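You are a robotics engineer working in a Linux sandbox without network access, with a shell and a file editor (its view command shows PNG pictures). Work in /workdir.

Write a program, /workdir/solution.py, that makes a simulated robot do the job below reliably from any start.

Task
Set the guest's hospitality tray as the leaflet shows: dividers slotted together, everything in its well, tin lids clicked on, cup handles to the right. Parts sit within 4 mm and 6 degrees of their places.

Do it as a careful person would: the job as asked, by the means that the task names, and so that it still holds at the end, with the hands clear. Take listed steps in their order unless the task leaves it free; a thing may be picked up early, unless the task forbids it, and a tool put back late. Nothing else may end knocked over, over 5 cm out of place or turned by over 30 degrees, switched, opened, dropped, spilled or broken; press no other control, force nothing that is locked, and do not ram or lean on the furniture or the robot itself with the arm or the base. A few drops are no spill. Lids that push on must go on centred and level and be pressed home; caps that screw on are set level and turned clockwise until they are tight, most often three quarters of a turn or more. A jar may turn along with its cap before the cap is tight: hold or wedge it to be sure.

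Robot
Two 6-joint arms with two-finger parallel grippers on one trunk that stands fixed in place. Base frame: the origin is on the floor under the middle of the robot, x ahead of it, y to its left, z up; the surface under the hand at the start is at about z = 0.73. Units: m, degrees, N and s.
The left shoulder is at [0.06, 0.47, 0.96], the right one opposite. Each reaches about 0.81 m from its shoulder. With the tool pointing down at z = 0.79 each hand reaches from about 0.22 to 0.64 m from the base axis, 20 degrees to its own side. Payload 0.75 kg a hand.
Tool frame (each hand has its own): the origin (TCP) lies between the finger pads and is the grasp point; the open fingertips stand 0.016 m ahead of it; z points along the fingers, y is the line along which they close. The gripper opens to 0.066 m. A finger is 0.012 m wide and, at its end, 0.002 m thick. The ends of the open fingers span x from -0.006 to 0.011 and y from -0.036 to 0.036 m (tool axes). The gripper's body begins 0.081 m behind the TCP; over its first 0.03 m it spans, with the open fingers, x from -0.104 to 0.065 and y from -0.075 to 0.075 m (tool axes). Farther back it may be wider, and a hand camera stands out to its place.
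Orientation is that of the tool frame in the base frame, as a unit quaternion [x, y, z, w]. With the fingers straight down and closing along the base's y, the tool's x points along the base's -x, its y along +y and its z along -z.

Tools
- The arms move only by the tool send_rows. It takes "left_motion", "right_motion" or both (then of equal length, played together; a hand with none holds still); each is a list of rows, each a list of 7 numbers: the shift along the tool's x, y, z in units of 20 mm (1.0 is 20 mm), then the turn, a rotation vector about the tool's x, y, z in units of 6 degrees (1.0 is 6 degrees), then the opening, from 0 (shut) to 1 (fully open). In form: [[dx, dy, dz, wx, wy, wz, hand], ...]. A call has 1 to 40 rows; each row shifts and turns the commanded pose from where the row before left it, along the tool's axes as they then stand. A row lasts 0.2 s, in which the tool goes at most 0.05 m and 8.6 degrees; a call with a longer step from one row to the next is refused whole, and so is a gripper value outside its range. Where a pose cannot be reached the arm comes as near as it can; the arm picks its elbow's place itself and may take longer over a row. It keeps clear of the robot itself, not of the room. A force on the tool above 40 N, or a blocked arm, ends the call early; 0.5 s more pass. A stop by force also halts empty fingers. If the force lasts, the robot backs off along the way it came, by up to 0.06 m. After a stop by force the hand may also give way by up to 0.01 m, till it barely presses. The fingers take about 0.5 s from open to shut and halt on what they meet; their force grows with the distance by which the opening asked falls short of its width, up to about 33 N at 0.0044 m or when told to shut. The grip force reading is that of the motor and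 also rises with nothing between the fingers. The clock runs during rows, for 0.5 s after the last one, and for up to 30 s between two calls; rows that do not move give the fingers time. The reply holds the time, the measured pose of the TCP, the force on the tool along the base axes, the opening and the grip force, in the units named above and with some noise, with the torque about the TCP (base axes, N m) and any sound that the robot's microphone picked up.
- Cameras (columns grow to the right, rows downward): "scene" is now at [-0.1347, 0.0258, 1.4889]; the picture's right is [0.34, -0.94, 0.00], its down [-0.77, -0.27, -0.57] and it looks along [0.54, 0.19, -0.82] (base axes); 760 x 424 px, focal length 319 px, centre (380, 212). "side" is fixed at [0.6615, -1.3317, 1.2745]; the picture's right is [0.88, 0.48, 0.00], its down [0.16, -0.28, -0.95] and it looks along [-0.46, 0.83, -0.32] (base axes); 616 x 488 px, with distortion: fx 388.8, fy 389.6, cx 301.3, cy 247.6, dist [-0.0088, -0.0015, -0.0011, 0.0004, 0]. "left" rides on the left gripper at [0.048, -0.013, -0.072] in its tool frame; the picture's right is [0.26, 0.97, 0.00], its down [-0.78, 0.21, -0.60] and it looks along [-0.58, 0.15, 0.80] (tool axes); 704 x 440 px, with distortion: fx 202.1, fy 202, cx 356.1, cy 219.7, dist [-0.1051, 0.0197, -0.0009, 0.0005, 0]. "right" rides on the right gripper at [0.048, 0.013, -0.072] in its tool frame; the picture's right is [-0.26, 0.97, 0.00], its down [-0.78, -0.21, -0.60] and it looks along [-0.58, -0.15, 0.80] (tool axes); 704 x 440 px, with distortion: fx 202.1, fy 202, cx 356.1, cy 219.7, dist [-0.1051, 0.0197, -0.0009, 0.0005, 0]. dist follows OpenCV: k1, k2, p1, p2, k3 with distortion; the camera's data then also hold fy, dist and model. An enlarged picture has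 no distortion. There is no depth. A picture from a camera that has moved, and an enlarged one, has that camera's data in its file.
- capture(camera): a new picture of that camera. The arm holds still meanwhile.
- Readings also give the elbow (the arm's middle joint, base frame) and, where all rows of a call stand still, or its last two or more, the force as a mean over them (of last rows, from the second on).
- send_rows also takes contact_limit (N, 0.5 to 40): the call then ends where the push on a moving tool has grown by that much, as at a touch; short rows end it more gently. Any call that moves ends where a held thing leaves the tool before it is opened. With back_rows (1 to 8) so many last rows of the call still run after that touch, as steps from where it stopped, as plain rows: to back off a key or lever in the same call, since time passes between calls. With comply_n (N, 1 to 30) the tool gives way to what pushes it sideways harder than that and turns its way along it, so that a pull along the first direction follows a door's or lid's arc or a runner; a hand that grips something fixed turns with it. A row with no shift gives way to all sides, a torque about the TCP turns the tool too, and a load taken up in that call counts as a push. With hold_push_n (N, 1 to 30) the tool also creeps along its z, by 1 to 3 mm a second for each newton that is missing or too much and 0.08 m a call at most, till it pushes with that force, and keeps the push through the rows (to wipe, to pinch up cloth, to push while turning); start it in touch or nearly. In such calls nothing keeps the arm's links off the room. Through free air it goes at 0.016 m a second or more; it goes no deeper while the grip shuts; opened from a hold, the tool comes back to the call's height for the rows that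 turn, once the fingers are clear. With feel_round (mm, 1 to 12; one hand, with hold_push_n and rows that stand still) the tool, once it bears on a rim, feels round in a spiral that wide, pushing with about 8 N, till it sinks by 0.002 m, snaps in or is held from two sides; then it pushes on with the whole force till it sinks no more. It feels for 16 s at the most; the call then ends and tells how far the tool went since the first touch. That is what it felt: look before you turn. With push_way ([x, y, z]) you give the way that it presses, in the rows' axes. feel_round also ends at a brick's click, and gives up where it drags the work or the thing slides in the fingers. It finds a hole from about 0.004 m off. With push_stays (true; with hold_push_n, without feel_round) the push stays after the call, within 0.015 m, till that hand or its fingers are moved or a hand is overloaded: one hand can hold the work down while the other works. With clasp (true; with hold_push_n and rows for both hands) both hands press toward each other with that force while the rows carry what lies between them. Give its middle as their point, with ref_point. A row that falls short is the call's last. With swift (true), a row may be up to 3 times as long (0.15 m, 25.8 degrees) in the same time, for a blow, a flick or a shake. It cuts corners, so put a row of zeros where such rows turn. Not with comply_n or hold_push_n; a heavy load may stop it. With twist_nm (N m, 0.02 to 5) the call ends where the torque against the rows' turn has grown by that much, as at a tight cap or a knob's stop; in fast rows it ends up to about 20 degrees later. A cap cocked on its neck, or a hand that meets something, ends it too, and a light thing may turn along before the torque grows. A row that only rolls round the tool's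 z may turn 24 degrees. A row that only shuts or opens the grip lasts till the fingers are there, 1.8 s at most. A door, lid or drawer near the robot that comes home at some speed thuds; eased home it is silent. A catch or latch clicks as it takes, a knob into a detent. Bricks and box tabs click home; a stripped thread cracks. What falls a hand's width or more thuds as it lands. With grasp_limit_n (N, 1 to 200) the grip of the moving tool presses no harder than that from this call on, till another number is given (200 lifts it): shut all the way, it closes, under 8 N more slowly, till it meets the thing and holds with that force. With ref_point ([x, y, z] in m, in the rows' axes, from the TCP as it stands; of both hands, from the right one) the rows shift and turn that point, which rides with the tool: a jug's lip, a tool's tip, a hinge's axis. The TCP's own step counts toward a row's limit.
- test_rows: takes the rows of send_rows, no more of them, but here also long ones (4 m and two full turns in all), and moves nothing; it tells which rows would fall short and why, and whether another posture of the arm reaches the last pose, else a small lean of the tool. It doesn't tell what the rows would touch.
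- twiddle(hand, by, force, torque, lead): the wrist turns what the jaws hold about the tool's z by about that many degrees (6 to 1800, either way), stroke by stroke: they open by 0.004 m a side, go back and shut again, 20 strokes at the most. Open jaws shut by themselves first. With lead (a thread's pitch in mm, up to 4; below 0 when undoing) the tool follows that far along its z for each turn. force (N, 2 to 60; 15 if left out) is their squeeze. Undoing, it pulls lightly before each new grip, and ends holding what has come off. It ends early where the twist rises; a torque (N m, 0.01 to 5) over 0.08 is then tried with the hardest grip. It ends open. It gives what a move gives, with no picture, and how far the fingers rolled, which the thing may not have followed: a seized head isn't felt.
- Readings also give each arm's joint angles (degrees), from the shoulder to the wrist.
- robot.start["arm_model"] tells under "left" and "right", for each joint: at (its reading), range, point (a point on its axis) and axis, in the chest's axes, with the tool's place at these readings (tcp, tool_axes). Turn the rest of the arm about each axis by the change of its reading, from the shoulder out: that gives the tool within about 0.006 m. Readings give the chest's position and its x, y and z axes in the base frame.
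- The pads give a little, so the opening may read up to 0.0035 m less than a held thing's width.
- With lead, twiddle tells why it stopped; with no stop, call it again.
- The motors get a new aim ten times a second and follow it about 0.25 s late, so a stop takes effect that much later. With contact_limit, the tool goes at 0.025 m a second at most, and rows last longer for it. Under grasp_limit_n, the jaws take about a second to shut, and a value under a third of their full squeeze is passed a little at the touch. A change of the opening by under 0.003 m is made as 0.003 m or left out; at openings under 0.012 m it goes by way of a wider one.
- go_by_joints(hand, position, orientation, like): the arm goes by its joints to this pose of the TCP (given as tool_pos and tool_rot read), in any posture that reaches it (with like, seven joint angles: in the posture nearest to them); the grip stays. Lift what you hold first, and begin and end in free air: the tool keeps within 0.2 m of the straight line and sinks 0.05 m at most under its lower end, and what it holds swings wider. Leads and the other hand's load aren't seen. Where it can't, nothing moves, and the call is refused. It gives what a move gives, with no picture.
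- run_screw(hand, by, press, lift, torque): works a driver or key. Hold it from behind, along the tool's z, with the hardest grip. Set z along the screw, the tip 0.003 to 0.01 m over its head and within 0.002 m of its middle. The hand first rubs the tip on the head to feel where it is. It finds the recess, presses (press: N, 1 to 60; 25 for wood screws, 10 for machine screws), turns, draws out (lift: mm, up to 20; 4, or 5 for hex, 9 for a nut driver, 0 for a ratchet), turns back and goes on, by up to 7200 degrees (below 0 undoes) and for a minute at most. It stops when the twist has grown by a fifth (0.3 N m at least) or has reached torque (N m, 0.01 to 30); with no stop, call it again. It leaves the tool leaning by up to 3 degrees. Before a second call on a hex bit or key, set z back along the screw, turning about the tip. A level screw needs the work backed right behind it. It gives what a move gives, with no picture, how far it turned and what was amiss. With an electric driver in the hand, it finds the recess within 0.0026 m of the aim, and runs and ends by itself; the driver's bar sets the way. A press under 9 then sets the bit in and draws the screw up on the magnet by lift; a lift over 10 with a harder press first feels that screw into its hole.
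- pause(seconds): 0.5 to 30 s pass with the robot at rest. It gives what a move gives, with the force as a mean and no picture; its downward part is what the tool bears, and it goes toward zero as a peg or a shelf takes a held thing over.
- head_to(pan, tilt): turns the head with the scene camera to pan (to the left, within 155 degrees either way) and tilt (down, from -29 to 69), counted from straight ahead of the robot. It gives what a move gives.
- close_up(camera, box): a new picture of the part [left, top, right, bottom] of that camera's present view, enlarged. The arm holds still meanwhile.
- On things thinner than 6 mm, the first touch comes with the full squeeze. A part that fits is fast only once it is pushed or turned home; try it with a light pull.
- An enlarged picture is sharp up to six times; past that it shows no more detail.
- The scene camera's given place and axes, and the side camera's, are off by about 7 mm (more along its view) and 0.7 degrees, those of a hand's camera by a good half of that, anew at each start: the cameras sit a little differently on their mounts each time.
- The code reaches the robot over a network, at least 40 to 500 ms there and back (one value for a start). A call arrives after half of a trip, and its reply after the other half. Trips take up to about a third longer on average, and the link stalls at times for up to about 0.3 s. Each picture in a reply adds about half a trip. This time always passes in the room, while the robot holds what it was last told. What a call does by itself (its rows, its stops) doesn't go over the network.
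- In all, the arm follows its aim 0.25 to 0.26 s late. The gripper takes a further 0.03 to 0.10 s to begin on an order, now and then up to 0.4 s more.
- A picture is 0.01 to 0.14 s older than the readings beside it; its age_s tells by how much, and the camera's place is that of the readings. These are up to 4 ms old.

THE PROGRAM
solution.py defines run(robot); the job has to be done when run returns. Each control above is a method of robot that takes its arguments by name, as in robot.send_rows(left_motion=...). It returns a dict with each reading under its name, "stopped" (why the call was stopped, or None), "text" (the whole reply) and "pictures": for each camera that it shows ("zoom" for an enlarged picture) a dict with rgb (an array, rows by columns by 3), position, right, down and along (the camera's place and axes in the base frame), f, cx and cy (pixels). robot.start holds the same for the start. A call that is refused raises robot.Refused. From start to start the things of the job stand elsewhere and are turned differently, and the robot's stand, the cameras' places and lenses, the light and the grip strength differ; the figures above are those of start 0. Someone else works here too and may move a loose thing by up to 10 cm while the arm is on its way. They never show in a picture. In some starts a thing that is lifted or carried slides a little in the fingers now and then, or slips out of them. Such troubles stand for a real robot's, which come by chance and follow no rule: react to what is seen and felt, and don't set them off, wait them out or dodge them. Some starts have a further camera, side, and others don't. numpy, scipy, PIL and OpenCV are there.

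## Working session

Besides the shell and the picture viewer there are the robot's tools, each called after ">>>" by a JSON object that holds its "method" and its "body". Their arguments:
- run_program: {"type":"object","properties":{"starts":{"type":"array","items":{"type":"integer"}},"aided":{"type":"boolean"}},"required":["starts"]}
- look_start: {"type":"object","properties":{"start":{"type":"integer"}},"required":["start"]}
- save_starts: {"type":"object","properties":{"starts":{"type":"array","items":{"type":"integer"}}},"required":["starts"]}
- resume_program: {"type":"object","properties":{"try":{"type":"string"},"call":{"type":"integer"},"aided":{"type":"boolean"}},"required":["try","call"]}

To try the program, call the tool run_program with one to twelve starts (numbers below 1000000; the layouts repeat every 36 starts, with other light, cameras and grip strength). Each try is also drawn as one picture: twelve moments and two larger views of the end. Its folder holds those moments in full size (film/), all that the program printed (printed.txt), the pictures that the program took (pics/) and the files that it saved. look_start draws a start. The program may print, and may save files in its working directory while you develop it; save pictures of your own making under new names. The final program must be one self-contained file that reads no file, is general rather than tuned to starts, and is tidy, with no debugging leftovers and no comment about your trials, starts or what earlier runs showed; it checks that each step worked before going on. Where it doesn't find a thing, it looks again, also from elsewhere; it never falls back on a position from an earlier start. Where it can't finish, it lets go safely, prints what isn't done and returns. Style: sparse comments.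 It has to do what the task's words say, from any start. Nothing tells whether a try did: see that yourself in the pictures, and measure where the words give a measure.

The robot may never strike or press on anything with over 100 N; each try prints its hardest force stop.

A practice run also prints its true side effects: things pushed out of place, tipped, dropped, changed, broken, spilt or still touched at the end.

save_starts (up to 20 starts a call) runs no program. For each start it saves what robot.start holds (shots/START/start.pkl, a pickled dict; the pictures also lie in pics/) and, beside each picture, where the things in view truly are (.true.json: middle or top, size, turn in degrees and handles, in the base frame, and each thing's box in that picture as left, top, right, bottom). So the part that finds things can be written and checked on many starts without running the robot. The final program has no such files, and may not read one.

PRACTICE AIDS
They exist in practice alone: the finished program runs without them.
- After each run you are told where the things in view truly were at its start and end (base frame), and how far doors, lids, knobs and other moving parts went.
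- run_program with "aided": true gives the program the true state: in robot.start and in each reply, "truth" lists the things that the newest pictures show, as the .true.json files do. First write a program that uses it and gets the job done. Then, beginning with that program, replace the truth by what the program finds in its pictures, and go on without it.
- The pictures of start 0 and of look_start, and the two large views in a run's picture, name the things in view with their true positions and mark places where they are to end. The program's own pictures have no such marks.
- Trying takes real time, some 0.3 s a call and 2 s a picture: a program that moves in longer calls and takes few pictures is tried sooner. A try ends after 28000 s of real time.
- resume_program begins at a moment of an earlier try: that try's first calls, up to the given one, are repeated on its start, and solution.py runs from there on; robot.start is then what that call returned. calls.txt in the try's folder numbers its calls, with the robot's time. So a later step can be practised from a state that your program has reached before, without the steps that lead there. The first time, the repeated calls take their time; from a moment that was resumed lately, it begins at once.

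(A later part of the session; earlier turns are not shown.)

View /workdir/view/a.png

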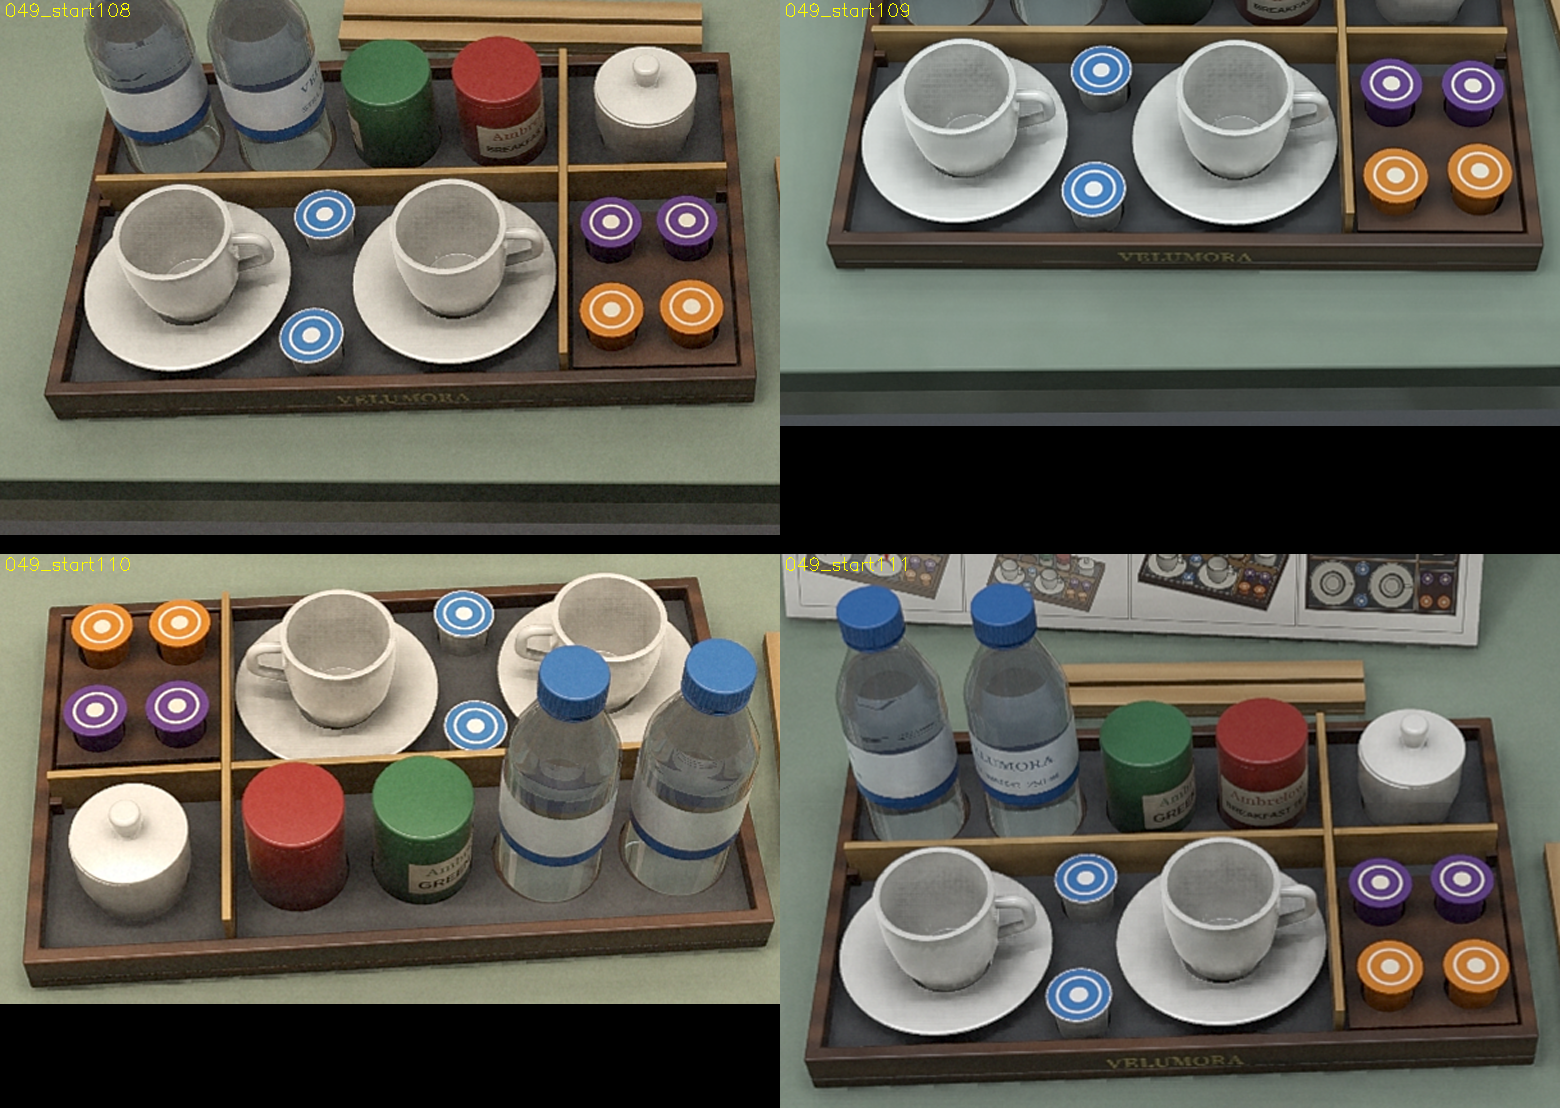

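```bash
cd /workdir; cat tools/end.py; for s in 108 109 110; do ls runs/049_start$s/pics | tail -8; tail -8 runs/049_start$s/calls.txt | cut -c1-200; ls runs/049_start$s/film | tail -5; done
```

```text
exec(open('tools/lib.py').read())
def last_pano(run):
    files=sorted(glob.glob(f'/workdir/runs/{run}/pics/*.png'),key=lambda p:int(p.split('/')[-1].split('_')[0]))
    k=max(i for i,p in enumerate(files) if p.endswith('scene.png')); whole=load(files[k]); f=1280; s=f/whole.f[0]
    rgb=np.zeros((int(whole.h*s),int(whole.w*s),3),np.uint8); c=(whole.c+0.5)*s
    for p in files[k+1:]:
        part=load(p); M=np.c_[np.diag(f/part.f),c-0.5-part.c*f/part.f]
        sh=cv2.warpAffine(np.ones((part.h,part.w),np.uint8),M,rgb.shape[1::-1],flags=cv2.INTER_NEAREST)>0
        rgb[sh]=cv2.warpAffine(part.rgb,M,rgb.shape[1::-1],flags=cv2.INTER_CUBIC,borderMode=cv2.BORDER_REPLICATE)[sh]
    T=whole.told
    return View(dict(rgb=rgb,f=f,fy=f,cx=c[0],cy=c[1],dist=None,position=T[:3,3],right=T[:3,0],down=T[:3,1],along=T[:3,2]))
ims=[]
for run in sys.argv[1:]:
    v=last_pano(run); v.T=v.told; fit=find_tray(v,[])
    rough=[Thing(s.kind,fit.T@s.seat,None) for s in leaflet_order()]
    first=fit; fit=locate(KINDS['tray'].shape,fit.T,spread(3,1.5),[masked(v,v.T,KINDS['tray'].shape,fit.T,[(t.shape,t.T) for t in rough])])
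    print(run,'tray refit',mmdeg(gap(fit.T,first.T)),'m %.2f'%fit.match)
    uv=v.project(np.vstack([apply(fit.T,KINDS['tray'].shape.skin),apply(fit.T,[(-0.14,0.06,0.18),(-0.076,0.06,0.18)])]))
    lo,hi=(uv.min(0)-15).astype(int).clip(0),(uv.max(0)+15).astype(int)
    im=(255*(v.rgb[lo[1]:hi[1],lo[0]:hi[0]]/255.)**0.75).astype(np.uint8); im=cv2.resize(im,None,fx=780/im.shape[1],fy=780/im.shape[1],interpolation=cv2.INTER_CUBIC)
    cv2.putText(im,run,(4,16),0,0.6,(255,255,0)); ims.append(im)
    out=[]
    things=[Thing(s.kind,fit.T@s.seat,None) for s in leaflet_order()]
    for s,t in zip(leaflet_order(),things):
        if s.kind.name in('cup','bottle','green lid','red lid'):
            shape=LID_ON_TIN if s.needs_press else t.shape.sunk_to(s.hides)
            g=locate(shape,t.T,spread(np.array([2,2,1]),np.array([1.5,1.5,6])),[masked(v,v.T,t.shape,t.T,in_front(things,t,v.T[:3,3]))])
            d=mmdeg(gap(g.T,t.T)); out.append('%s m%.2f %+.1f %+.1f z%+.1f t%.1f'%(s.kind.name,g.match,*(inv(fit.T)@g.T-s.seat)[:3,3]/MM,norm(d[3:5]))+(' turn%+.0f'%d[5])*(s.kind.name=='cup'))
    print(run,' | '.join(out))
show('a',grid(ims,2))
979_right.json
979_right.png
980_zoom.json
980_zoom.png
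984_right.json
984_right.png
985_zoom.json
985_zoom.png
1584 1705.3 s go_by_joints
1585 1705.5 s capture
1586 1705.7 s close_up
1587 1706.0 s close_up
1588 1706.3 s close_up
1589 1706.6 s close_up
1590 1706.9 s close_up
1591 1707.2 s close_up
07_1296s.png
08_1407s.png
09_1492s.png
10_1602s.png
11_1707s.png
992_left.json
992_left.png
993_zoom.json
993_zoom.png
995_left.json
995_left.png
996_zoom.json
996_zoom.png
1264 1250.5 s go_by_joints
1265 1250.7 s capture
1266 1250.9 s close_up
1267 1251.3 s close_up
1268 1251.6 s close_up
1269 1252.0 s close_up
1270 1252.3 s close_up
1271 1252.6 s close_up
07_910s.png
08_973s.png
09_1031s.png
10_1092s.png
11_1253s.png
983_right.json
983_right.png
984_zoom.json
984_zoom.png
998_right.json
998_right.png
999_zoom.json
999_zoom.png
2042 1939.8 s go_by_joints
2043 1939.9 s capture
2044 1940.1 s close_up
2045 1940.3 s close_up
2046 1940.5 s close_up
2047 1940.7 s close_up
2048 1940.9 s close_up
2049 1941.1 s close_up
07_1476s.png
08_1571s.png
09_1633s.png
10_1823s.png
11_1941s.png
```

View /workdir/runs/049_start109/film.png

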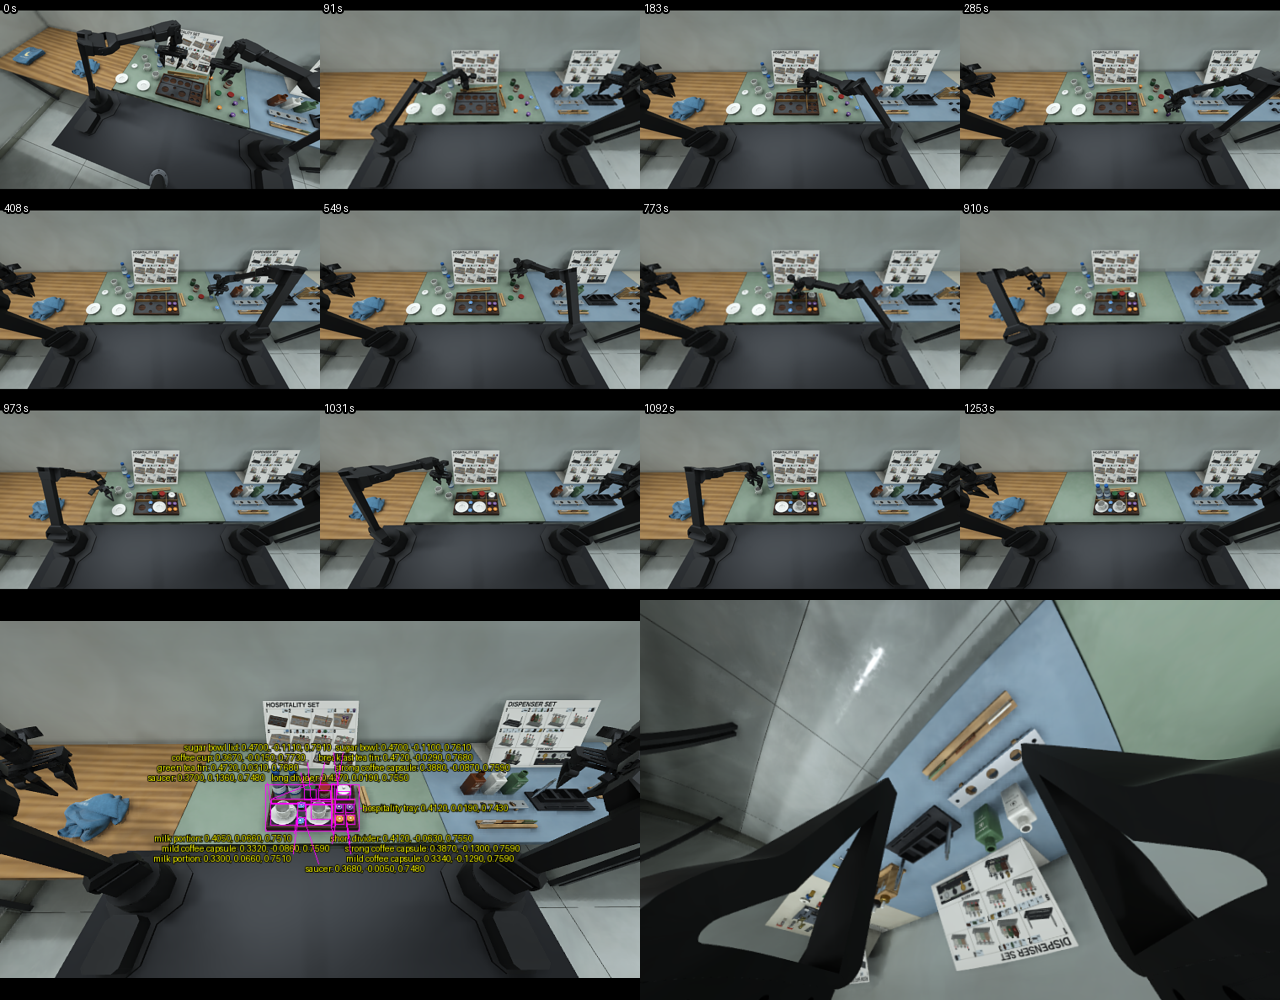

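```bash
cd /workdir; sed -e 's|v=last_pano(run); v.T=v.told; fit=find_tray(v,\[\])|v=last_pano(run); v.T=v.told; fit=from_truth(v,run)|' -e 's|^ims=\[\]|TR={"049_start108":(0.397,0.124,-88),"049_start109":(0.412,0.019,-91),"049_start110":(0.386,0.016,94),"049_start111":(0.482,0.066,-88)}\ndef from_truth(v,run):\n    x,y,a=TR[run]; z=find_tray(v,[]).T[2,3]; best=None\n    for dx in (-0.012,0,0.012):\n      for dy in (-0.012,0,0.012):\n        T=pose((x+dx,y+dy,0.73),rot((0,0,a*DEG)))\n        for s in (spread(8,2),spread(3,1.5)):\n            f=locate(KINDS["tray"].shape,T,s,[masked(v,v.T,KINDS["tray"].shape,T,[(st.kind.shape,T@st.seat) for st in leaflet_order()])]); T=f.T\n        if best is None or f.match>best.match: best=f\n    print(best.T[:3,3].round(4),best.match); return best\nims=[]|' tools/end.py > tools/end2.py; grep -n "def find_tray" -A22 solution.py; timeout 500 python tools/end2.py 049_start108 049_start109 049_start110 049_start111 2>&1 | tail -20
```

```text
1221:def find_tray(view, things):
1222-    """The tray's best fit anywhere in a picture. What it holds tells the rim's inner edge from its outer one."""
1223-    top = Overhead(view, TABLE + RIM * MM, 3 * MM)
1224-    grain = [cv2.GaussianBlur(layer, (0, 0), 1.0) for layer in top.grain()]
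1225-    rim = [(x * (OUTER[0] - 3), y * (OUTER[1] - 3), 0) for x, y in ((-1, -1), (1, -1), (1, 1), (-1, 1))]
1226-    P, t = joined([line(rim[i - 1], rim[i], 2) for i in range(4)])
1227-    shape, seated, fits = KINDS["tray"].shape, [thing for thing in things if thing.seat is not None], []
1228-    cov = spread(np.array([7, 7, 8]), np.array([0.7, 0.7, 1.5]))
1229-
1230-    def sight(T):
1231-        return [masked(view, view.T, shape, T, [(thing.shape, T @ thing.seat) for thing in seated], 0.03)]
1232-
1233-    def with_load(fit):
1234-        load = [(thing.shape.sunk_to(thing.hidden), fit.T @ thing.seat) for thing in seated]
1235-        return fit.match + np.mean([refine(part, T, T, spread(0.7, 0.3), [masked(view, view.T, part, T, [])], (2,)).match for part, T in load] or 0)
1236-
1237-    for x, y, yaw in top.peaks(lambda a: top.edge_response(grain, P @ turn_z(a).T * MM, t @ turn_z(a).T), np.arange(0, 180, 2) * DEG, 4, 0.025, 0.1):
1238-        fits += [locate(shape, T, cov, sight(T)) for T in (flat(x, y, TABLE, yaw), flat(x, y, TABLE, yaw + np.pi))]
1239-        if any(fit.good(0.7) for fit in fits):
1240-            break
1241-    if fits and seated:
1242-        best = max(fits, key=with_load).T
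1243-        near = [flat(*best[:2, 3], TABLE, yaw_of(best)) @ flat(x, y, 0) for x in (0, -0.007, 0.007) for y in (0, -0.007, 0.007)]
[0.3936 0.1186 0.74  ] 0.9629005059021922
049_start108 tray refit [-0.04 -0.    0.04 -0.01  0.01 -0.  ] m 0.96
049_start108 green lid m0.82 -0.6 +0.5 z+0.2 t0.3 | red lid m0.97 -0.8 +0.4 z+0.1 t0.0 | cup m0.86 +1.1 +1.6 z+0.2 t0.5 turn+0 | cup m0.94 +0.6 +1.4 z+0.2 t0.4 turn-0 | bottle m0.79 -2.3 +4.2 z+0.8 t0.4 | bottle m0.79 -1.7 +3.7 z+0.6 t0.6
[0.4087 0.0298 0.7503] 0.9631490787269682
049_start109 tray refit [ 0.  0. -0. -0. -0.  0.] m 0.96
049_start109 green lid m0.81 -0.6 +0.6 z+0.2 t0.3 | red lid m0.97 -0.6 +0.6 z+0.1 t0.4 | cup m0.89 +0.8 +0.1 z+0.0 t0.5 turn+0 | cup m0.92 +0.7 -0.1 z-0.0 t0.4 turn-0 | bottle m0.81 -2.1 +4.5 z+0.8 t0.6 | bottle m0.80 -0.9 +4.2 z+0.6 t0.6
[0.3858 0.0064 0.7456] 0.8982229402261712
049_start110 tray refit [-0. -0.  0. -0.  0. -0.] m 0.90
049_start110 green lid m0.80 -0.1 -0.2 z+0.1 t0.6 | red lid m0.91 +0.7 -0.2 z+0.2 t0.6 | cup m0.89 -0.5 -1.4 z+0.3 t0.2 turn+0 | cup m0.94 -1.1 +0.9 z-0.2 t0.5 turn+1 | bottle m0.83 -2.0 -2.6 z+0.3 t1.2 | bottle m0.85 -1.7 -2.8 z+0.4 t1.0
[0.4804 0.0688 0.7337] 0.9722222222222222
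049_start111 tray refit [-0. -0. -0. -0.  0.  0.] m 0.97
049_start111 green lid m0.84 +0.5 -0.2 z-0.0 t0.6 | red lid m0.90 +0.9 -0.4 z-0.0 t0.5 | cup m0.90 +0.7 +0.1 z-0.0 t0.3 turn-0 | cup m0.92 +1.1 +1.0 z+0.3 t0.2 turn+0 | bottle m0.79 -1.9 +3.5 z+0.7 t0.6 | bottle m0.82 -1.1 +3.4 z+0.6 t0.7
```

View /workdir/view/a.png

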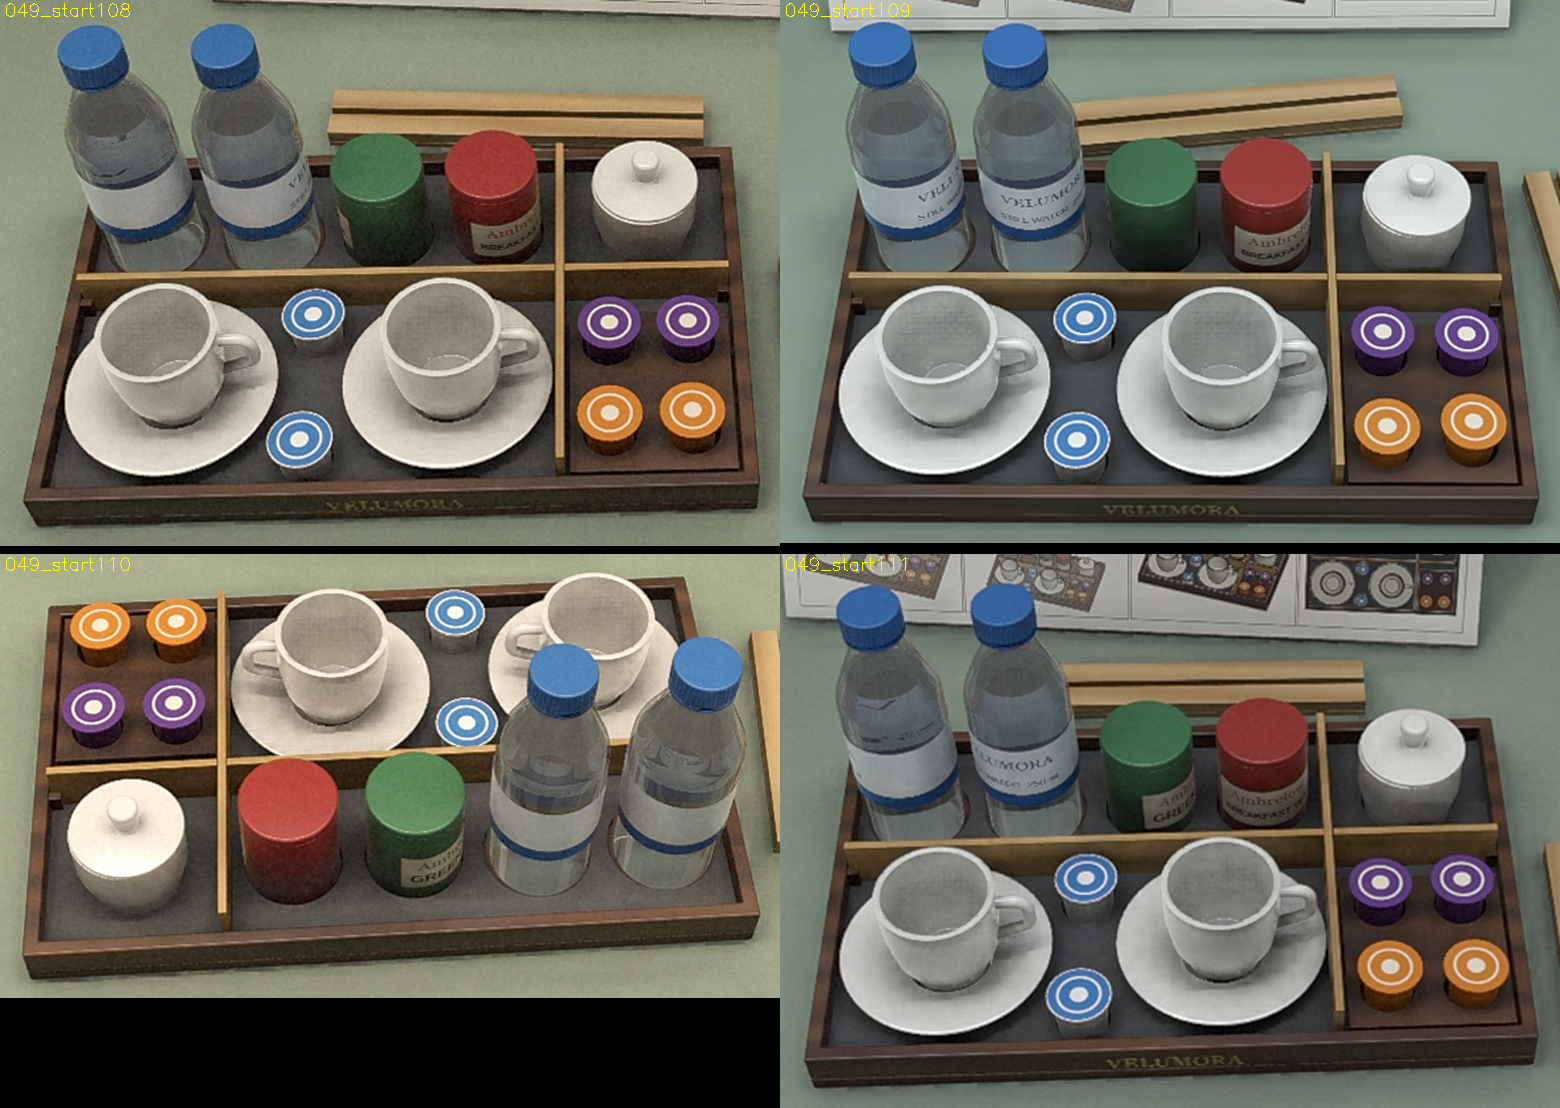

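```bash
cd /workdir; cmp solution.py /tmp/solution_1400.py && echo same; for s in 108 109 110 111; do echo == $s; cat runs/049_start$s/printed.txt | head -20; done; grep -n "#" solution.py | head -40
```

```text
same
== 108
Looking again: the bottle has been moved.
Looking again: the bottle has been moved.
Looking again: the bottle has been moved.
Looking again: the bottle has been moved.
Looking again: the short divider is not to be seen in the fingers.
Looking again: the short divider is not to be seen in the fingers.
Looking again: the short divider is not to be seen in the fingers.
The tray is set.
== 109
Looking again: the green tin is not to be seen in the fingers.
Looking again: the right arm was stopped: stopped (right hand): the held thing left the tool; the commanded pose is now the measured one.
The tray is set.
== 110
Looking again: the right arm has met something.
Looking again: the short divider cannot be put down as it is held.
Looking again: the right arm was stopped: stopped in row 13 (right hand): the held thing left the tool; the commanded pose is now the measured one.
Looking again: the green tin does not go in.
The tray is set.
== 111
Looking again: the sugar lid is not where it was.
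The tray is set.
312:        # Neighbouring edge points share their errors, so many of them count for less than their number.
330:# Shapes give the edges that an eye would see. Their measures are in mm, each in its own frame with z up from its foot.
466:            # Seen from near by, a rounded edge is sharp only where it is the outline.
551:        # Edges across the length are few, so they are sampled more closely.
810:    # Unknowns: joint offsets, sag, the world's shift, the hand's shift on the wrist, and an error that holds only nearby.
1684:        # A tin's lid that is home shows no lower edge.
1686:        # A part that is less high above its seat than this has gone in.
1898:            # The tray lies level on the table, which tells how the camera truly sits.
1996:    # Getting about
2059:    # Choosing
2188:    # Looking
2287:    # Handling
2374:        # A bottle that is held by its body cannot swing into its well; it slides in when it is let go.
2498:    # The whole job
```

```bash
cd /workdir; python tools/end.py 047_start105 047_start106 047_start107 >/dev/null 2>&1; cp view/a.png view/b.png; for s in 108 109 110 111; do echo == $s; ls runs/049_start$s; grep -in "thud\|left the tool\|click\|stopped\|crack" runs/049_start$s/calls.txt | cut -c1-170 | head -20; done; sed -n 2188,2375p solution.py
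```

```text
== 108
calls.txt
film
film.png
pics
printed.txt
solution.py
== 109
calls.txt
film
film.png
pics
printed.txt
solution.py
== 110
calls.txt
film
film.png
pics
printed.txt
solution.py
== 111
calls.txt
film
film.png
pics
printed.txt
solution.py
    # Looking

    def look(self, arm, thing, margin=8):
        """Measures a standing thing in a close-up of the hand's camera."""
        view = arm.enlarged(thing.points, margin)
        if not self.world.observe(arm, thing, [view]):
            self.world.forget(thing)
            raise Trouble(f"the {thing.kind.name} is not where it was")
        view.T = arm.pose @ arm.mount
        return view

    def glance(self, arm):
        moved = self.tries < 5 and self.world.glance(arm)
        if moved:
            raise Trouble(f"the {moved.kind.name} has been moved")

    def look_down(self, arm, slot):
        """Measures the held thing and the place where it is to go."""
        world, thing = self.world, arm.held
        thing.hidden = slot.hides and slot.hides + world.goal(slot)[2, 3] - (arm.pose @ arm.hold)[2, 3]
        views = [arm.picture(), arm.enlarged(apply(arm.pose @ arm.hold, thing.shape.skin), 20)]
        if not self.holding(arm) or not world.observe_hold(arm, views[::-1]) and thing.hidden <= 0:
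            raise Trouble(f"the {thing.kind.name} is not to be seen in the fingers")
        seen = world.observe(arm, world.tray, views) or not slot.on_tray
        if not seen or isinstance(thing.shape, Divider):
            if not world.observe_from_head(arm) and not seen:
                raise Trouble("the tray is not where it was")
        if slot.base:
            world.observe(arm, slot.base.thing, views[::-1])

    def find_slot(self, arm, divider):
        """Looks at a divider from the side, to tell by its slot which way round it stands."""
        shape = divider.shape
        for _ in range(2):
            notch = apply(divider.T, (shape.slot * MM, 0, 0.02))
            self.view(arm, notch, yaw_of(divider.T) + np.array([90, -90, 70, -70, 110, -110]) * DEG)
            views = [arm.picture(), arm.enlarged(notch[None], 70)]
            if self.world.observe(arm, divider, views, 0.4):
                sight = self.world.sights(divider, views[1:], arm.pose @ arm.mount, divider.cov)
                cov = turned(spread(np.array([2.5, 0.5, 0.7]), 0.1), divider.T[:3, :3])
                if locate(shape.notch(), divider.T, cov, sight).good(0.35, 8):
                    return
            divider.T = divider.T @ flat(0, 0, 0, np.pi)
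        raise Trouble(f"the slot of the {divider.kind.name} is not to be seen")

    def find_handle(self, arm, cup):
        """Looks at a cup from the side, to tell which way its handle points."""
        cup.cov = cup.cov + turned(spread(0, np.array([0, 0, 8])), cup.T[:3, :3])
        for sides in ((90, -90, 120, -120, 150, -150), (30, -30, 60, -60), (0, 180, 165, -165)):
            self.view(arm, cup.middle, yaw_of(cup.T) + np.array(sides) * DEG)
            view = self.look(arm, cup, 45)
            trial = copy.copy(cup)
            support = face_handle(trial, *masked(view, view.T, cup.shape, cup.T, in_front(self.world.things, cup, view.T[:3, 3]), 0.025))
            if support > (0.2 if norm(gap(trial.T, cup.T)[3:]) < 5 * DEG or self.tries > 3 else 0.28):
                cup.T = trial.T
                return self.look(arm, cup)
        raise Trouble("the cup's handle is not to be seen")

    def find_attitude(self, arm, thing):
        """Looks from close by at a fallen thing, which the head may have mistaken."""
        world, yaws = self.world, np.arange(0, 360, 30) * DEG
        others, spot = [t for t in world.things if t is not thing], (*thing.middle[:2], thing.points[:, 2].min())
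        for _ in range(2):
            self.view(arm, thing.middle, yaws, np.clip(1.9 * thing.shape.size, 0.17, 0.3) * np.array([1, 1.2, 1.45]))
            view = arm.enlarged(thing.points, 45)
            if not (thing.kind.ring and world.observe(arm, thing, [view], 0.7)):
                if thing.kind.ring:
                    found, rating = fit_fallen(unexplained(view, others), thing.kind, others, *spot)
                else:
                    found, rating = fit_board(view, thing.kind, others, *spot, world.holders())
                if rating > 0.45:
                    thing.T, thing.cov = found.T, found.cov
            if world.observe(arm, thing, [view]):
                if thing.shape is CUP:
                    face_handle(thing, *masked(view, arm.pose @ arm.mount, CUP, thing.T, in_front(others, thing, view.T[:3, 3]), 0.025), True)
                return
            yaws = np.arctan2(-arm.pose[1, 0], -arm.pose[0, 0]) + np.arange(60, 301, 30) * DEG
        world.things, world.phantoms = others, world.phantoms + [thing]
        raise Trouble(f"what looked like the {thing.kind.name} is something else")

    def search(self, kind):
        """Looks over the table with the hands' cameras for a thing that the head does not see, first where it was last."""
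        world, last = self.world, [t.middle[:2] for t in self.world.lost if t.kind is kind][-1:]
        spots = np.array([(0.35, 0.11), (0.35, 0.31), (0.35, 0.51), (0.6, 0.51), (0.7, 0.31), (0.55, 0.31), (0.55, 0.11)])
        side = np.sign(last[0][1]) if last else 1
        for spot in [*last, *spots * (1, side), *spots * (1, -side)]:
            point, area = np.r_[spot, TABLE], spot + [[-0.17], [0.17]]
            arm = self.ready(self.nearer_arm(point))
            with contextlib.suppress(Stuck):
                self.view(arm, point, distances=(0.3, 0.36))
                view = arm.enlarged(point + corners((-0.13, -0.13, 0), (0.13, 0.13, 0.05)))
                world.find(view, area)
                if last and norm(spot - last[0]) < 0.2:
                    world.find_lost(view, area)
            if world.spare(kind):
                return
        world.phantoms = []
        raise Trouble(f"no {kind.name} is to be seen")

    # Handling

    def holding(self, arm):
        return arm.held and -0.006 < arm.width - arm.held.grip.width < 0.005 and arm.width > 0.0004

    def pick(self, arm, thing, grip, take, keep):
        kind, thing.grip = thing.kind, grip
        self.ready(arm)
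        arm.opening = grip.before / SPAN
        tips = apply(thing.T @ take, [(x * MM, y * grip.before / 2, 0.0167) for x in (-2, 8) for y in (-1, 1)])
        across = (thing.T @ keep)[:3, 1]
        back = -(thing.T @ take)[:3, 2] if grip.scoops else unit(UP - across * across[2])
        depth = 0.011 if grip.scoops else (apply(thing.T, kind.shape.skin) @ back).max() - (tips @ back).min()
        before = pose(back * (depth + 0.004))
        self.approach(arm, self.hover(arm, before @ thing.T @ take, 0.014))
        self.look(arm, thing, 25)
        self.glance(arm)
        arm.straight(before @ thing.T @ take, 0.02)
        self.look(arm, thing)
        self.lower(arm, thing.T @ take, pose(PAD), (0.8, 0.5, 0.7, 1.2, 2, 1.2), 0.007, back)
        arm.relax()
        arm.grip(0, grip.force)
        about_pads = carry(inv(keep)[:3, 3] - PAD)
        arm.held, arm.hold, thing.seat, thing.hidden, self.home = thing, inv(keep), None, 0.0, (thing.T, arm.pose)
        arm.hold_cov = about_pads @ spread(np.array([1.0, 0.5, 1.0]), np.array([1, 1.5, 1])) @ about_pads.T * (6 if grip.scoops else 1)
        thing.shape = kind.shape
        arm.play.fade(0.5)
        if self.holding(arm) or grip.scoops:
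            low, turned_low = (apply(thing.T @ T, kind.shape.skin)[:, 2].min() for T in (np.eye(4), take @ inv(keep)))
            arm.straight(raised(arm.pose, 0.024 + low - turned_low), 0.013)
        if not self.holding(arm):
            raise Trouble(f"the fingers did not get the {kind.name}")
        view = arm.enlarged(apply(arm.pose @ arm.hold, kind.shape.skin), 50 if thing.rolls else 20)
        if thing.rolls:
            self.world.guess_hold(arm, view)
        if not self.world.observe_hold(arm, [view]):
            raise Trouble(f"the {kind.name} is not to be seen in the fingers")

    def lower(self, arm, T, point, allowed, stride, back=UP):
        """Comes down to T through free air, step by step."""
        height = (arm.pose - T)[:3, 3] @ back
        for left in np.linspace(height, 0, int(max(height, 0) / stride) + 2)[1:]:
            arm.step(arm.q + arm.correction(pose(back * left) @ T, point, allowed)[0])
        arm.settle(T, point, allowed, 4)

    def sink(self, arm, T, allowed):
        """Lets the held thing down to T, or until it bears on something."""
        stalled = 0
        while stalled < 3:
            left = arm.pose[2, 3] - T[2, 3]
            if left < -0.0015 or left < 0.0008 and stalled:
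                break
            if stalled == 2:
                arm.push(5)
            else:
                arm.step(arm.q + arm.correction(raised(T, left - 0.003), arm.hold, allowed)[0], free=False)
            stalled = stalled + 1 if arm.pose[2, 3] - T[2, 3] > left - 0.0012 else 0

    def press(self, arm):
        """Presses the held lid home, till no gap shows under its rim."""
        lid = arm.held
        lid.shape, lid.hidden = LID_ON_TIN, 0.0
        arm.grip(0, 40)
        for force in (9, 14, 19)[min(self.tries - 1, 2):]:
            arm.push(force)
            arm.relax()
            view = arm.enlarged(apply(arm.pose @ arm.hold, LID.skin), 30)
            if self.world.observe_hold(arm, [view]) and not self.world.gapes(lid, view):
                break

    def put(self, arm, slot):
        world, thing, kind = self.world, arm.held, slot.kind
        self.ready(arm)
        if kind.shape is SAUCER:
            return self.lay(arm, slot)
        costs = self.put_costs(arm, thing, thing.grip, inv(arm.hold)[None], slot)[0]
        if not np.isfinite(costs.min()):
            raise Stuck(f"the {kind.name} cannot be put down as it is held")
        turn, shift, misses = slot.turns[costs.argmin()], np.zeros(3), []

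        def aim(height):
            return pose(shift + UP * height) @ world.goal(slot) @ turn @ inv(arm.hold)

        self.travel(arm, self.hover(arm, aim(0), slot.depth + 0.014))
        self.look_down(arm, slot)
        loose = kind.loose / MM if slot.on_tray else 5
        allowed = (0.6, 0.25, 0.8, 1, 0.3, 0.08) if isinstance(thing.shape, Divider) else (0.3 * loose, 0.3 * loose, 0.8, 1, 1, 2)
        # A bottle that is held by its body cannot swing into its well; it slides in when it is let go.
        wedges = kind.shape is BOTTLE and thing.grip in kind.lying
```

View /workdir/view/b.png

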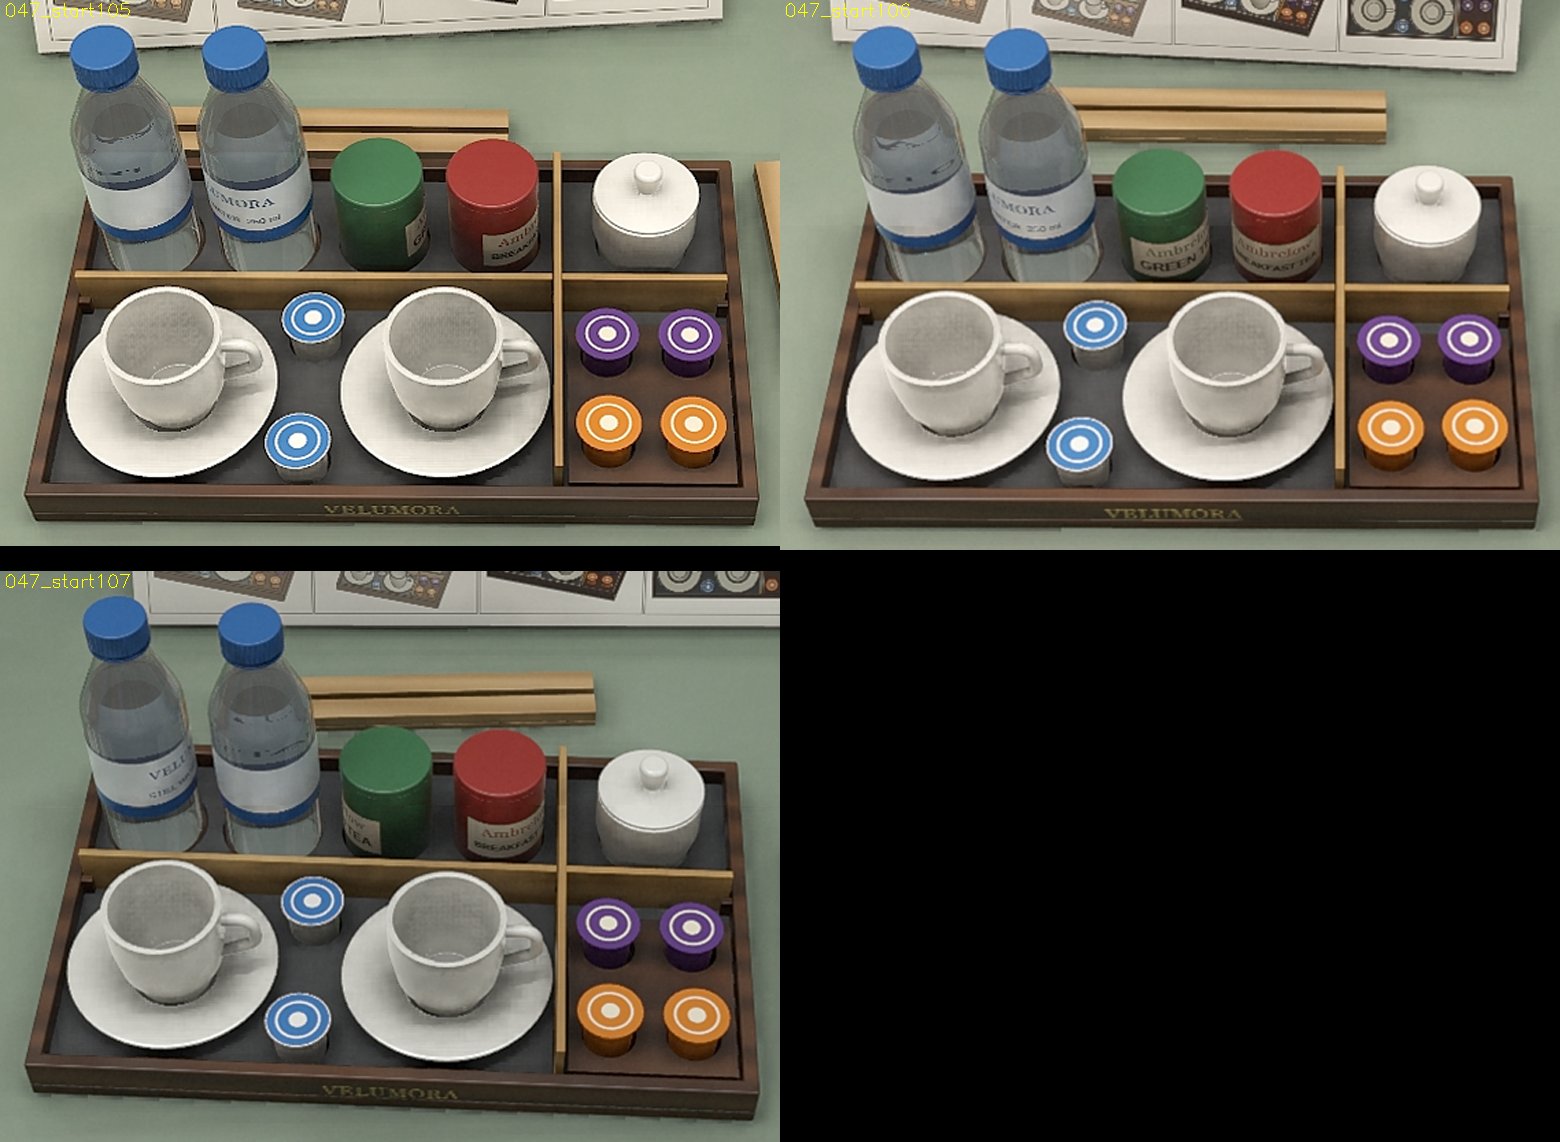

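```bash
cd /workdir; sed -n 2498,2607p solution.py; sed -n '/def glance/,/^    def /p' src/70_world.py;  sed -n '/def observe_hold/,/^    def /p' src/70_world.py; awk '$4=="go_by_joints"||$4=="head_to"' runs/049_start108/calls.txt | head -60 | tr '\n' ';'
```

```text
    # The whole job

    def nearer_arm(self, point):
        return min(self.link.arms, key=lambda arm: norm(point - arm.chain.base) + 0.1 * (arm in self.parked))

    def fill(self, slot):
        """Takes a thing to its slot, or to a stopover on its way there."""
        world, things = self.world, self.world.spare(slot.kind)
        for arm in self.link.arms:
            if arm.held:
                return self.noting(arm, world.goal(slot), self.put, slot) if arm.held in things else self.put_back(arm)
        ends = np.array([world.goal(slot)[:3, 3], *(t.middle for t in things)])
        in_the_way = [t for t in world.loose() if np.linalg.norm((ends - t.middle)[:, :2], axis=1).min() < t.shape.size / 2 + slot.kind.shape.radius]
        fallen = max((t for t in in_the_way if t.fallen and t.kind.ring), key=lambda t: t.top, default=None)
        if fallen and fallen not in things and slot.tries < 5:
            return self.move(fallen, None)
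        if not things:
            slot.tries += 2
            return self.search(slot.kind)
        for thing in things:
            arm = self.nearer_arm(thing.middle)
            if thing.seat is not None and (slot.holds(thing.seat) or slot.needs_press and norm((thing.seat - slot.seat)[:3, 3]) < 0.012):
                self.view(self.ready(arm), thing.middle)
                self.judge(arm, thing, slot)
                if slot.thing or slot not in world.slots:
                    return
            if thing.shape is SAUCER and norm((thing.T - world.goal(slot))[:2, 3]) < 0.02 and slot.tries % 3:
                return self.shove(self.ready(arm), thing, slot)
        things = [t for t in things if t is fallen or t.seat is not None and norm((t.seat - slot.seat)[:2, 3]) < 0.03] or things
        self.move(min(things, key=lambda t: self.choose(t, t.T, slot)[0] if things[1:] else 0), slot)

    def move(self, thing, slot):
        """Takes a thing towards a slot or, with none given, stands it on the table."""
        arm = self.nearer_arm(apply(thing.T, (getattr(thing.shape, "slot", 0) * MM, 0, 0)))
        if thing.fallen:
            self.find_attitude(self.ready(arm), thing)
        elif thing.seat is None and isinstance(thing.shape, Divider):
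            self.find_slot(self.ready(arm), thing)
        if thing.seat is None and thing.shape is CUP and tilt_of(thing.T) < 20 * DEG:
            self.find_handle(self.ready(arm), thing)
        way = self.plan(thing, slot) if slot else (np.inf,)
        if way[0] > 12 and thing.kind.ring and (thing.fallen or not slot):
            way = min(way, self.right(thing), key=lambda way: way[0] + 5 * (way[2:3] != (slot,)))
        if not np.isfinite(way[0]) and not slot:
            raise Trouble(f"the {thing.kind.name} is out of reach")
        _, thing, target, arm, *how = way if np.isfinite(way[0]) else self.make_room(thing, slot)
        self.noting(arm, thing.T, self.pick, thing, *how)
        self.noting(arm, self.world.goal(target), self.put, target)

    def noting(self, arm, place, step, *arguments):
        """Does a step and, if it gets stuck, keeps in mind to try another way."""
        try:
            step(arm, *arguments)
        except Stuck:
            self.failures.append((arm, place))
            raise

    def recover(self, unload):
        """Gets the hands clear and looks at everything anew."""
        for arm in self.link.arms:
            if arm.held and not self.holding(arm):
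                arm.held.T = arm.pose @ arm.hold
                self.world.forget(arm.held)
                arm.held = None
            if arm not in self.parked:
                if not arm.held:
                    arm.grip(arm.width + 0.006)
                arm.straight(raised(arm.pose, 0.04), 0.02, False)
            if arm.held and unload:
                self.put_back(arm)
            self.park(arm)
        if self.world.head is None:
            self.link.call("head_to", pan=0, tilt=52)
        self.world.survey()
        self.upset = None

    def attempted(self, step, *arguments):
        try:
            step(*arguments)
            return True
        except (Trouble, self.link.robot.Refused, ValueError, cv2.error) as trouble:
            print(f"Looking again: {trouble}.")
            self.upset = trouble
            return False

    def work(self):
        """Sets the tray, always working on the first open slot, and tells what could not be done."""
        slots, checked = self.world.slots, False
        while True:
            unload = checked or isinstance(self.upset, Stuck) or self.tries % 3 == 0
            if self.upset and not any(self.attempted(self.recover, unload) for _ in range(4)):
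                break
            todo = [slot for slot in slots if slot.thing is None and slot.tries < 9 and (slot.base is None or slot.base.thing)]
            if todo:
                todo[0].tries = self.tries = todo[0].tries + 1
                self.attempted(self.fill, todo[0])
            elif checked:
                break
            else:
                self.upset = True
            checked = not todo
        for arm in self.link.arms:
            if arm.held:
                self.attempted(self.set_down, arm, pose((*arm.pose[:2, 3], TABLE), arm.pose[:3, :3]))
        return [slot.kind.name for slot in slots if slot.thing is None]


def run(robot):
    undone = Job(robot).work()
    print("Not done: " + ", ".join(undone) if undone else "The tray is set.")
    def glance(self, arm):
        """A loose thing that, as the head or a hand sees, no longer stands where it was."""
        def gone(fit):
            return fit.shown >= 18 and fit.match < 0.42

        scene = View(self.link.call("capture", camera="scene")["pictures"]["scene"])
        doubtful = [thing for thing in self.loose() if thing.kind.ring and not thing.fallen]
        for view, closer in ((self.overview(scene), lambda P: self.overview(self.link.panorama(P))), (arm.picture(), arm.enlarged)):
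            for thing in [t for t in doubtful if not self.behind_leaflet(view, t) and -unit(t.middle - view.T[:3, 3])[2] > 0.3]:
                fit = self.check(view, thing, 2)
                if gone(fit):
                    fit = self.check(closer(thing.points), thing, 3, 8, True)
                    if gone(fit):
                        return thing
                if fit.good(0.55, 12):
                    doubtful.remove(thing)

    def survey(self):
    def observe_hold(self, arm, views):
        """Measures how the held thing sits in the fingers, where it may have slid or pivoted."""
        thing, T = arm.held, arm.pose
        thing.T = T @ arm.hold
        about_pads = carry(arm.hold[:3, 3] - PAD)
        for shift, turn, least in (((0.5, 0.15, 0.5), (0.3, 1, 0.2), 0.62), ((4, 0.6, 4), (2, 10, 2), 0.5)):
            cov = turned(arm.hold_cov + about_pads @ spread(np.array(shift), np.array(turn)) @ about_pads.T, T[:3, :3])
            fit = locate(thing.shape.sunk_to(thing.hidden), thing.T, cov, self.sights(thing, views, T @ arm.mount, cov))
            if fit.good(least):
                thing.T, arm.hold, arm.hold_cov = fit.T, inv(T) @ fit.T, turned(fit.cov, T[:3, :3].T)
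                return True
        return False

    def guess_hold(self, arm, view):
2 2.3 s go_by_joints;3 3.2 s go_by_joints;4 4.2 s go_by_joints;5 5.1 s go_by_joints;6 6.0 s go_by_joints;8 10.7 s go_by_joints;10 12.6 s go_by_joints;11 13.5 s go_by_joints;12 14.5 s go_by_joints;13 15.4 s go_by_joints;15 21.3 s go_by_joints;16 22.5 s head_to;25 37.1 s go_by_joints;28 41.9 s go_by_joints;31 46.9 s go_by_joints;34 50.5 s go_by_joints;37 52.0 s go_by_joints;41 62.5 s go_by_joints;43 66.8 s go_by_joints;44 67.8 s go_by_joints;47 71.6 s go_by_joints;50 76.8 s go_by_joints;53 80.7 s go_by_joints;59 84.0 s go_by_joints;60 85.0 s go_by_joints;61 85.9 s go_by_joints;62 86.8 s go_by_joints;64 95.0 s go_by_joints;73 110.0 s go_by_joints;76 111.5 s go_by_joints;77 112.4 s go_by_joints;81 122.8 s go_by_joints;83 128.7 s go_by_joints;89 132.0 s go_by_joints;90 132.9 s go_by_joints;91 133.8 s go_by_joints;92 134.8 s go_by_joints;94 143.4 s go_by_joints;103 158.3 s go_by_joints;106 159.8 s go_by_joints;107 160.8 s go_by_joints;112 172.3 s go_by_joints;114 178.1 s go_by_joints;120 181.4 s go_by_joints;121 182.3 s go_by_joints;122 183.3 s go_by_joints;123 184.2 s go_by_joints;125 192.8 s go_by_joints;134 207.3 s go_by_joints;137 208.8 s go_by_joints;138 209.7 s go_by_joints;143 221.1 s go_by_joints;145 227.0 s go_by_joints;148 228.5 s go_by_joints;149 229.4 s go_by_joints;156 233.1 s go_by_joints;157 233.9 s go_by_joints;158 234.8 s go_by_joints;159 235.8 s go_by_joints;161 244.2 s go_by_joints;
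```

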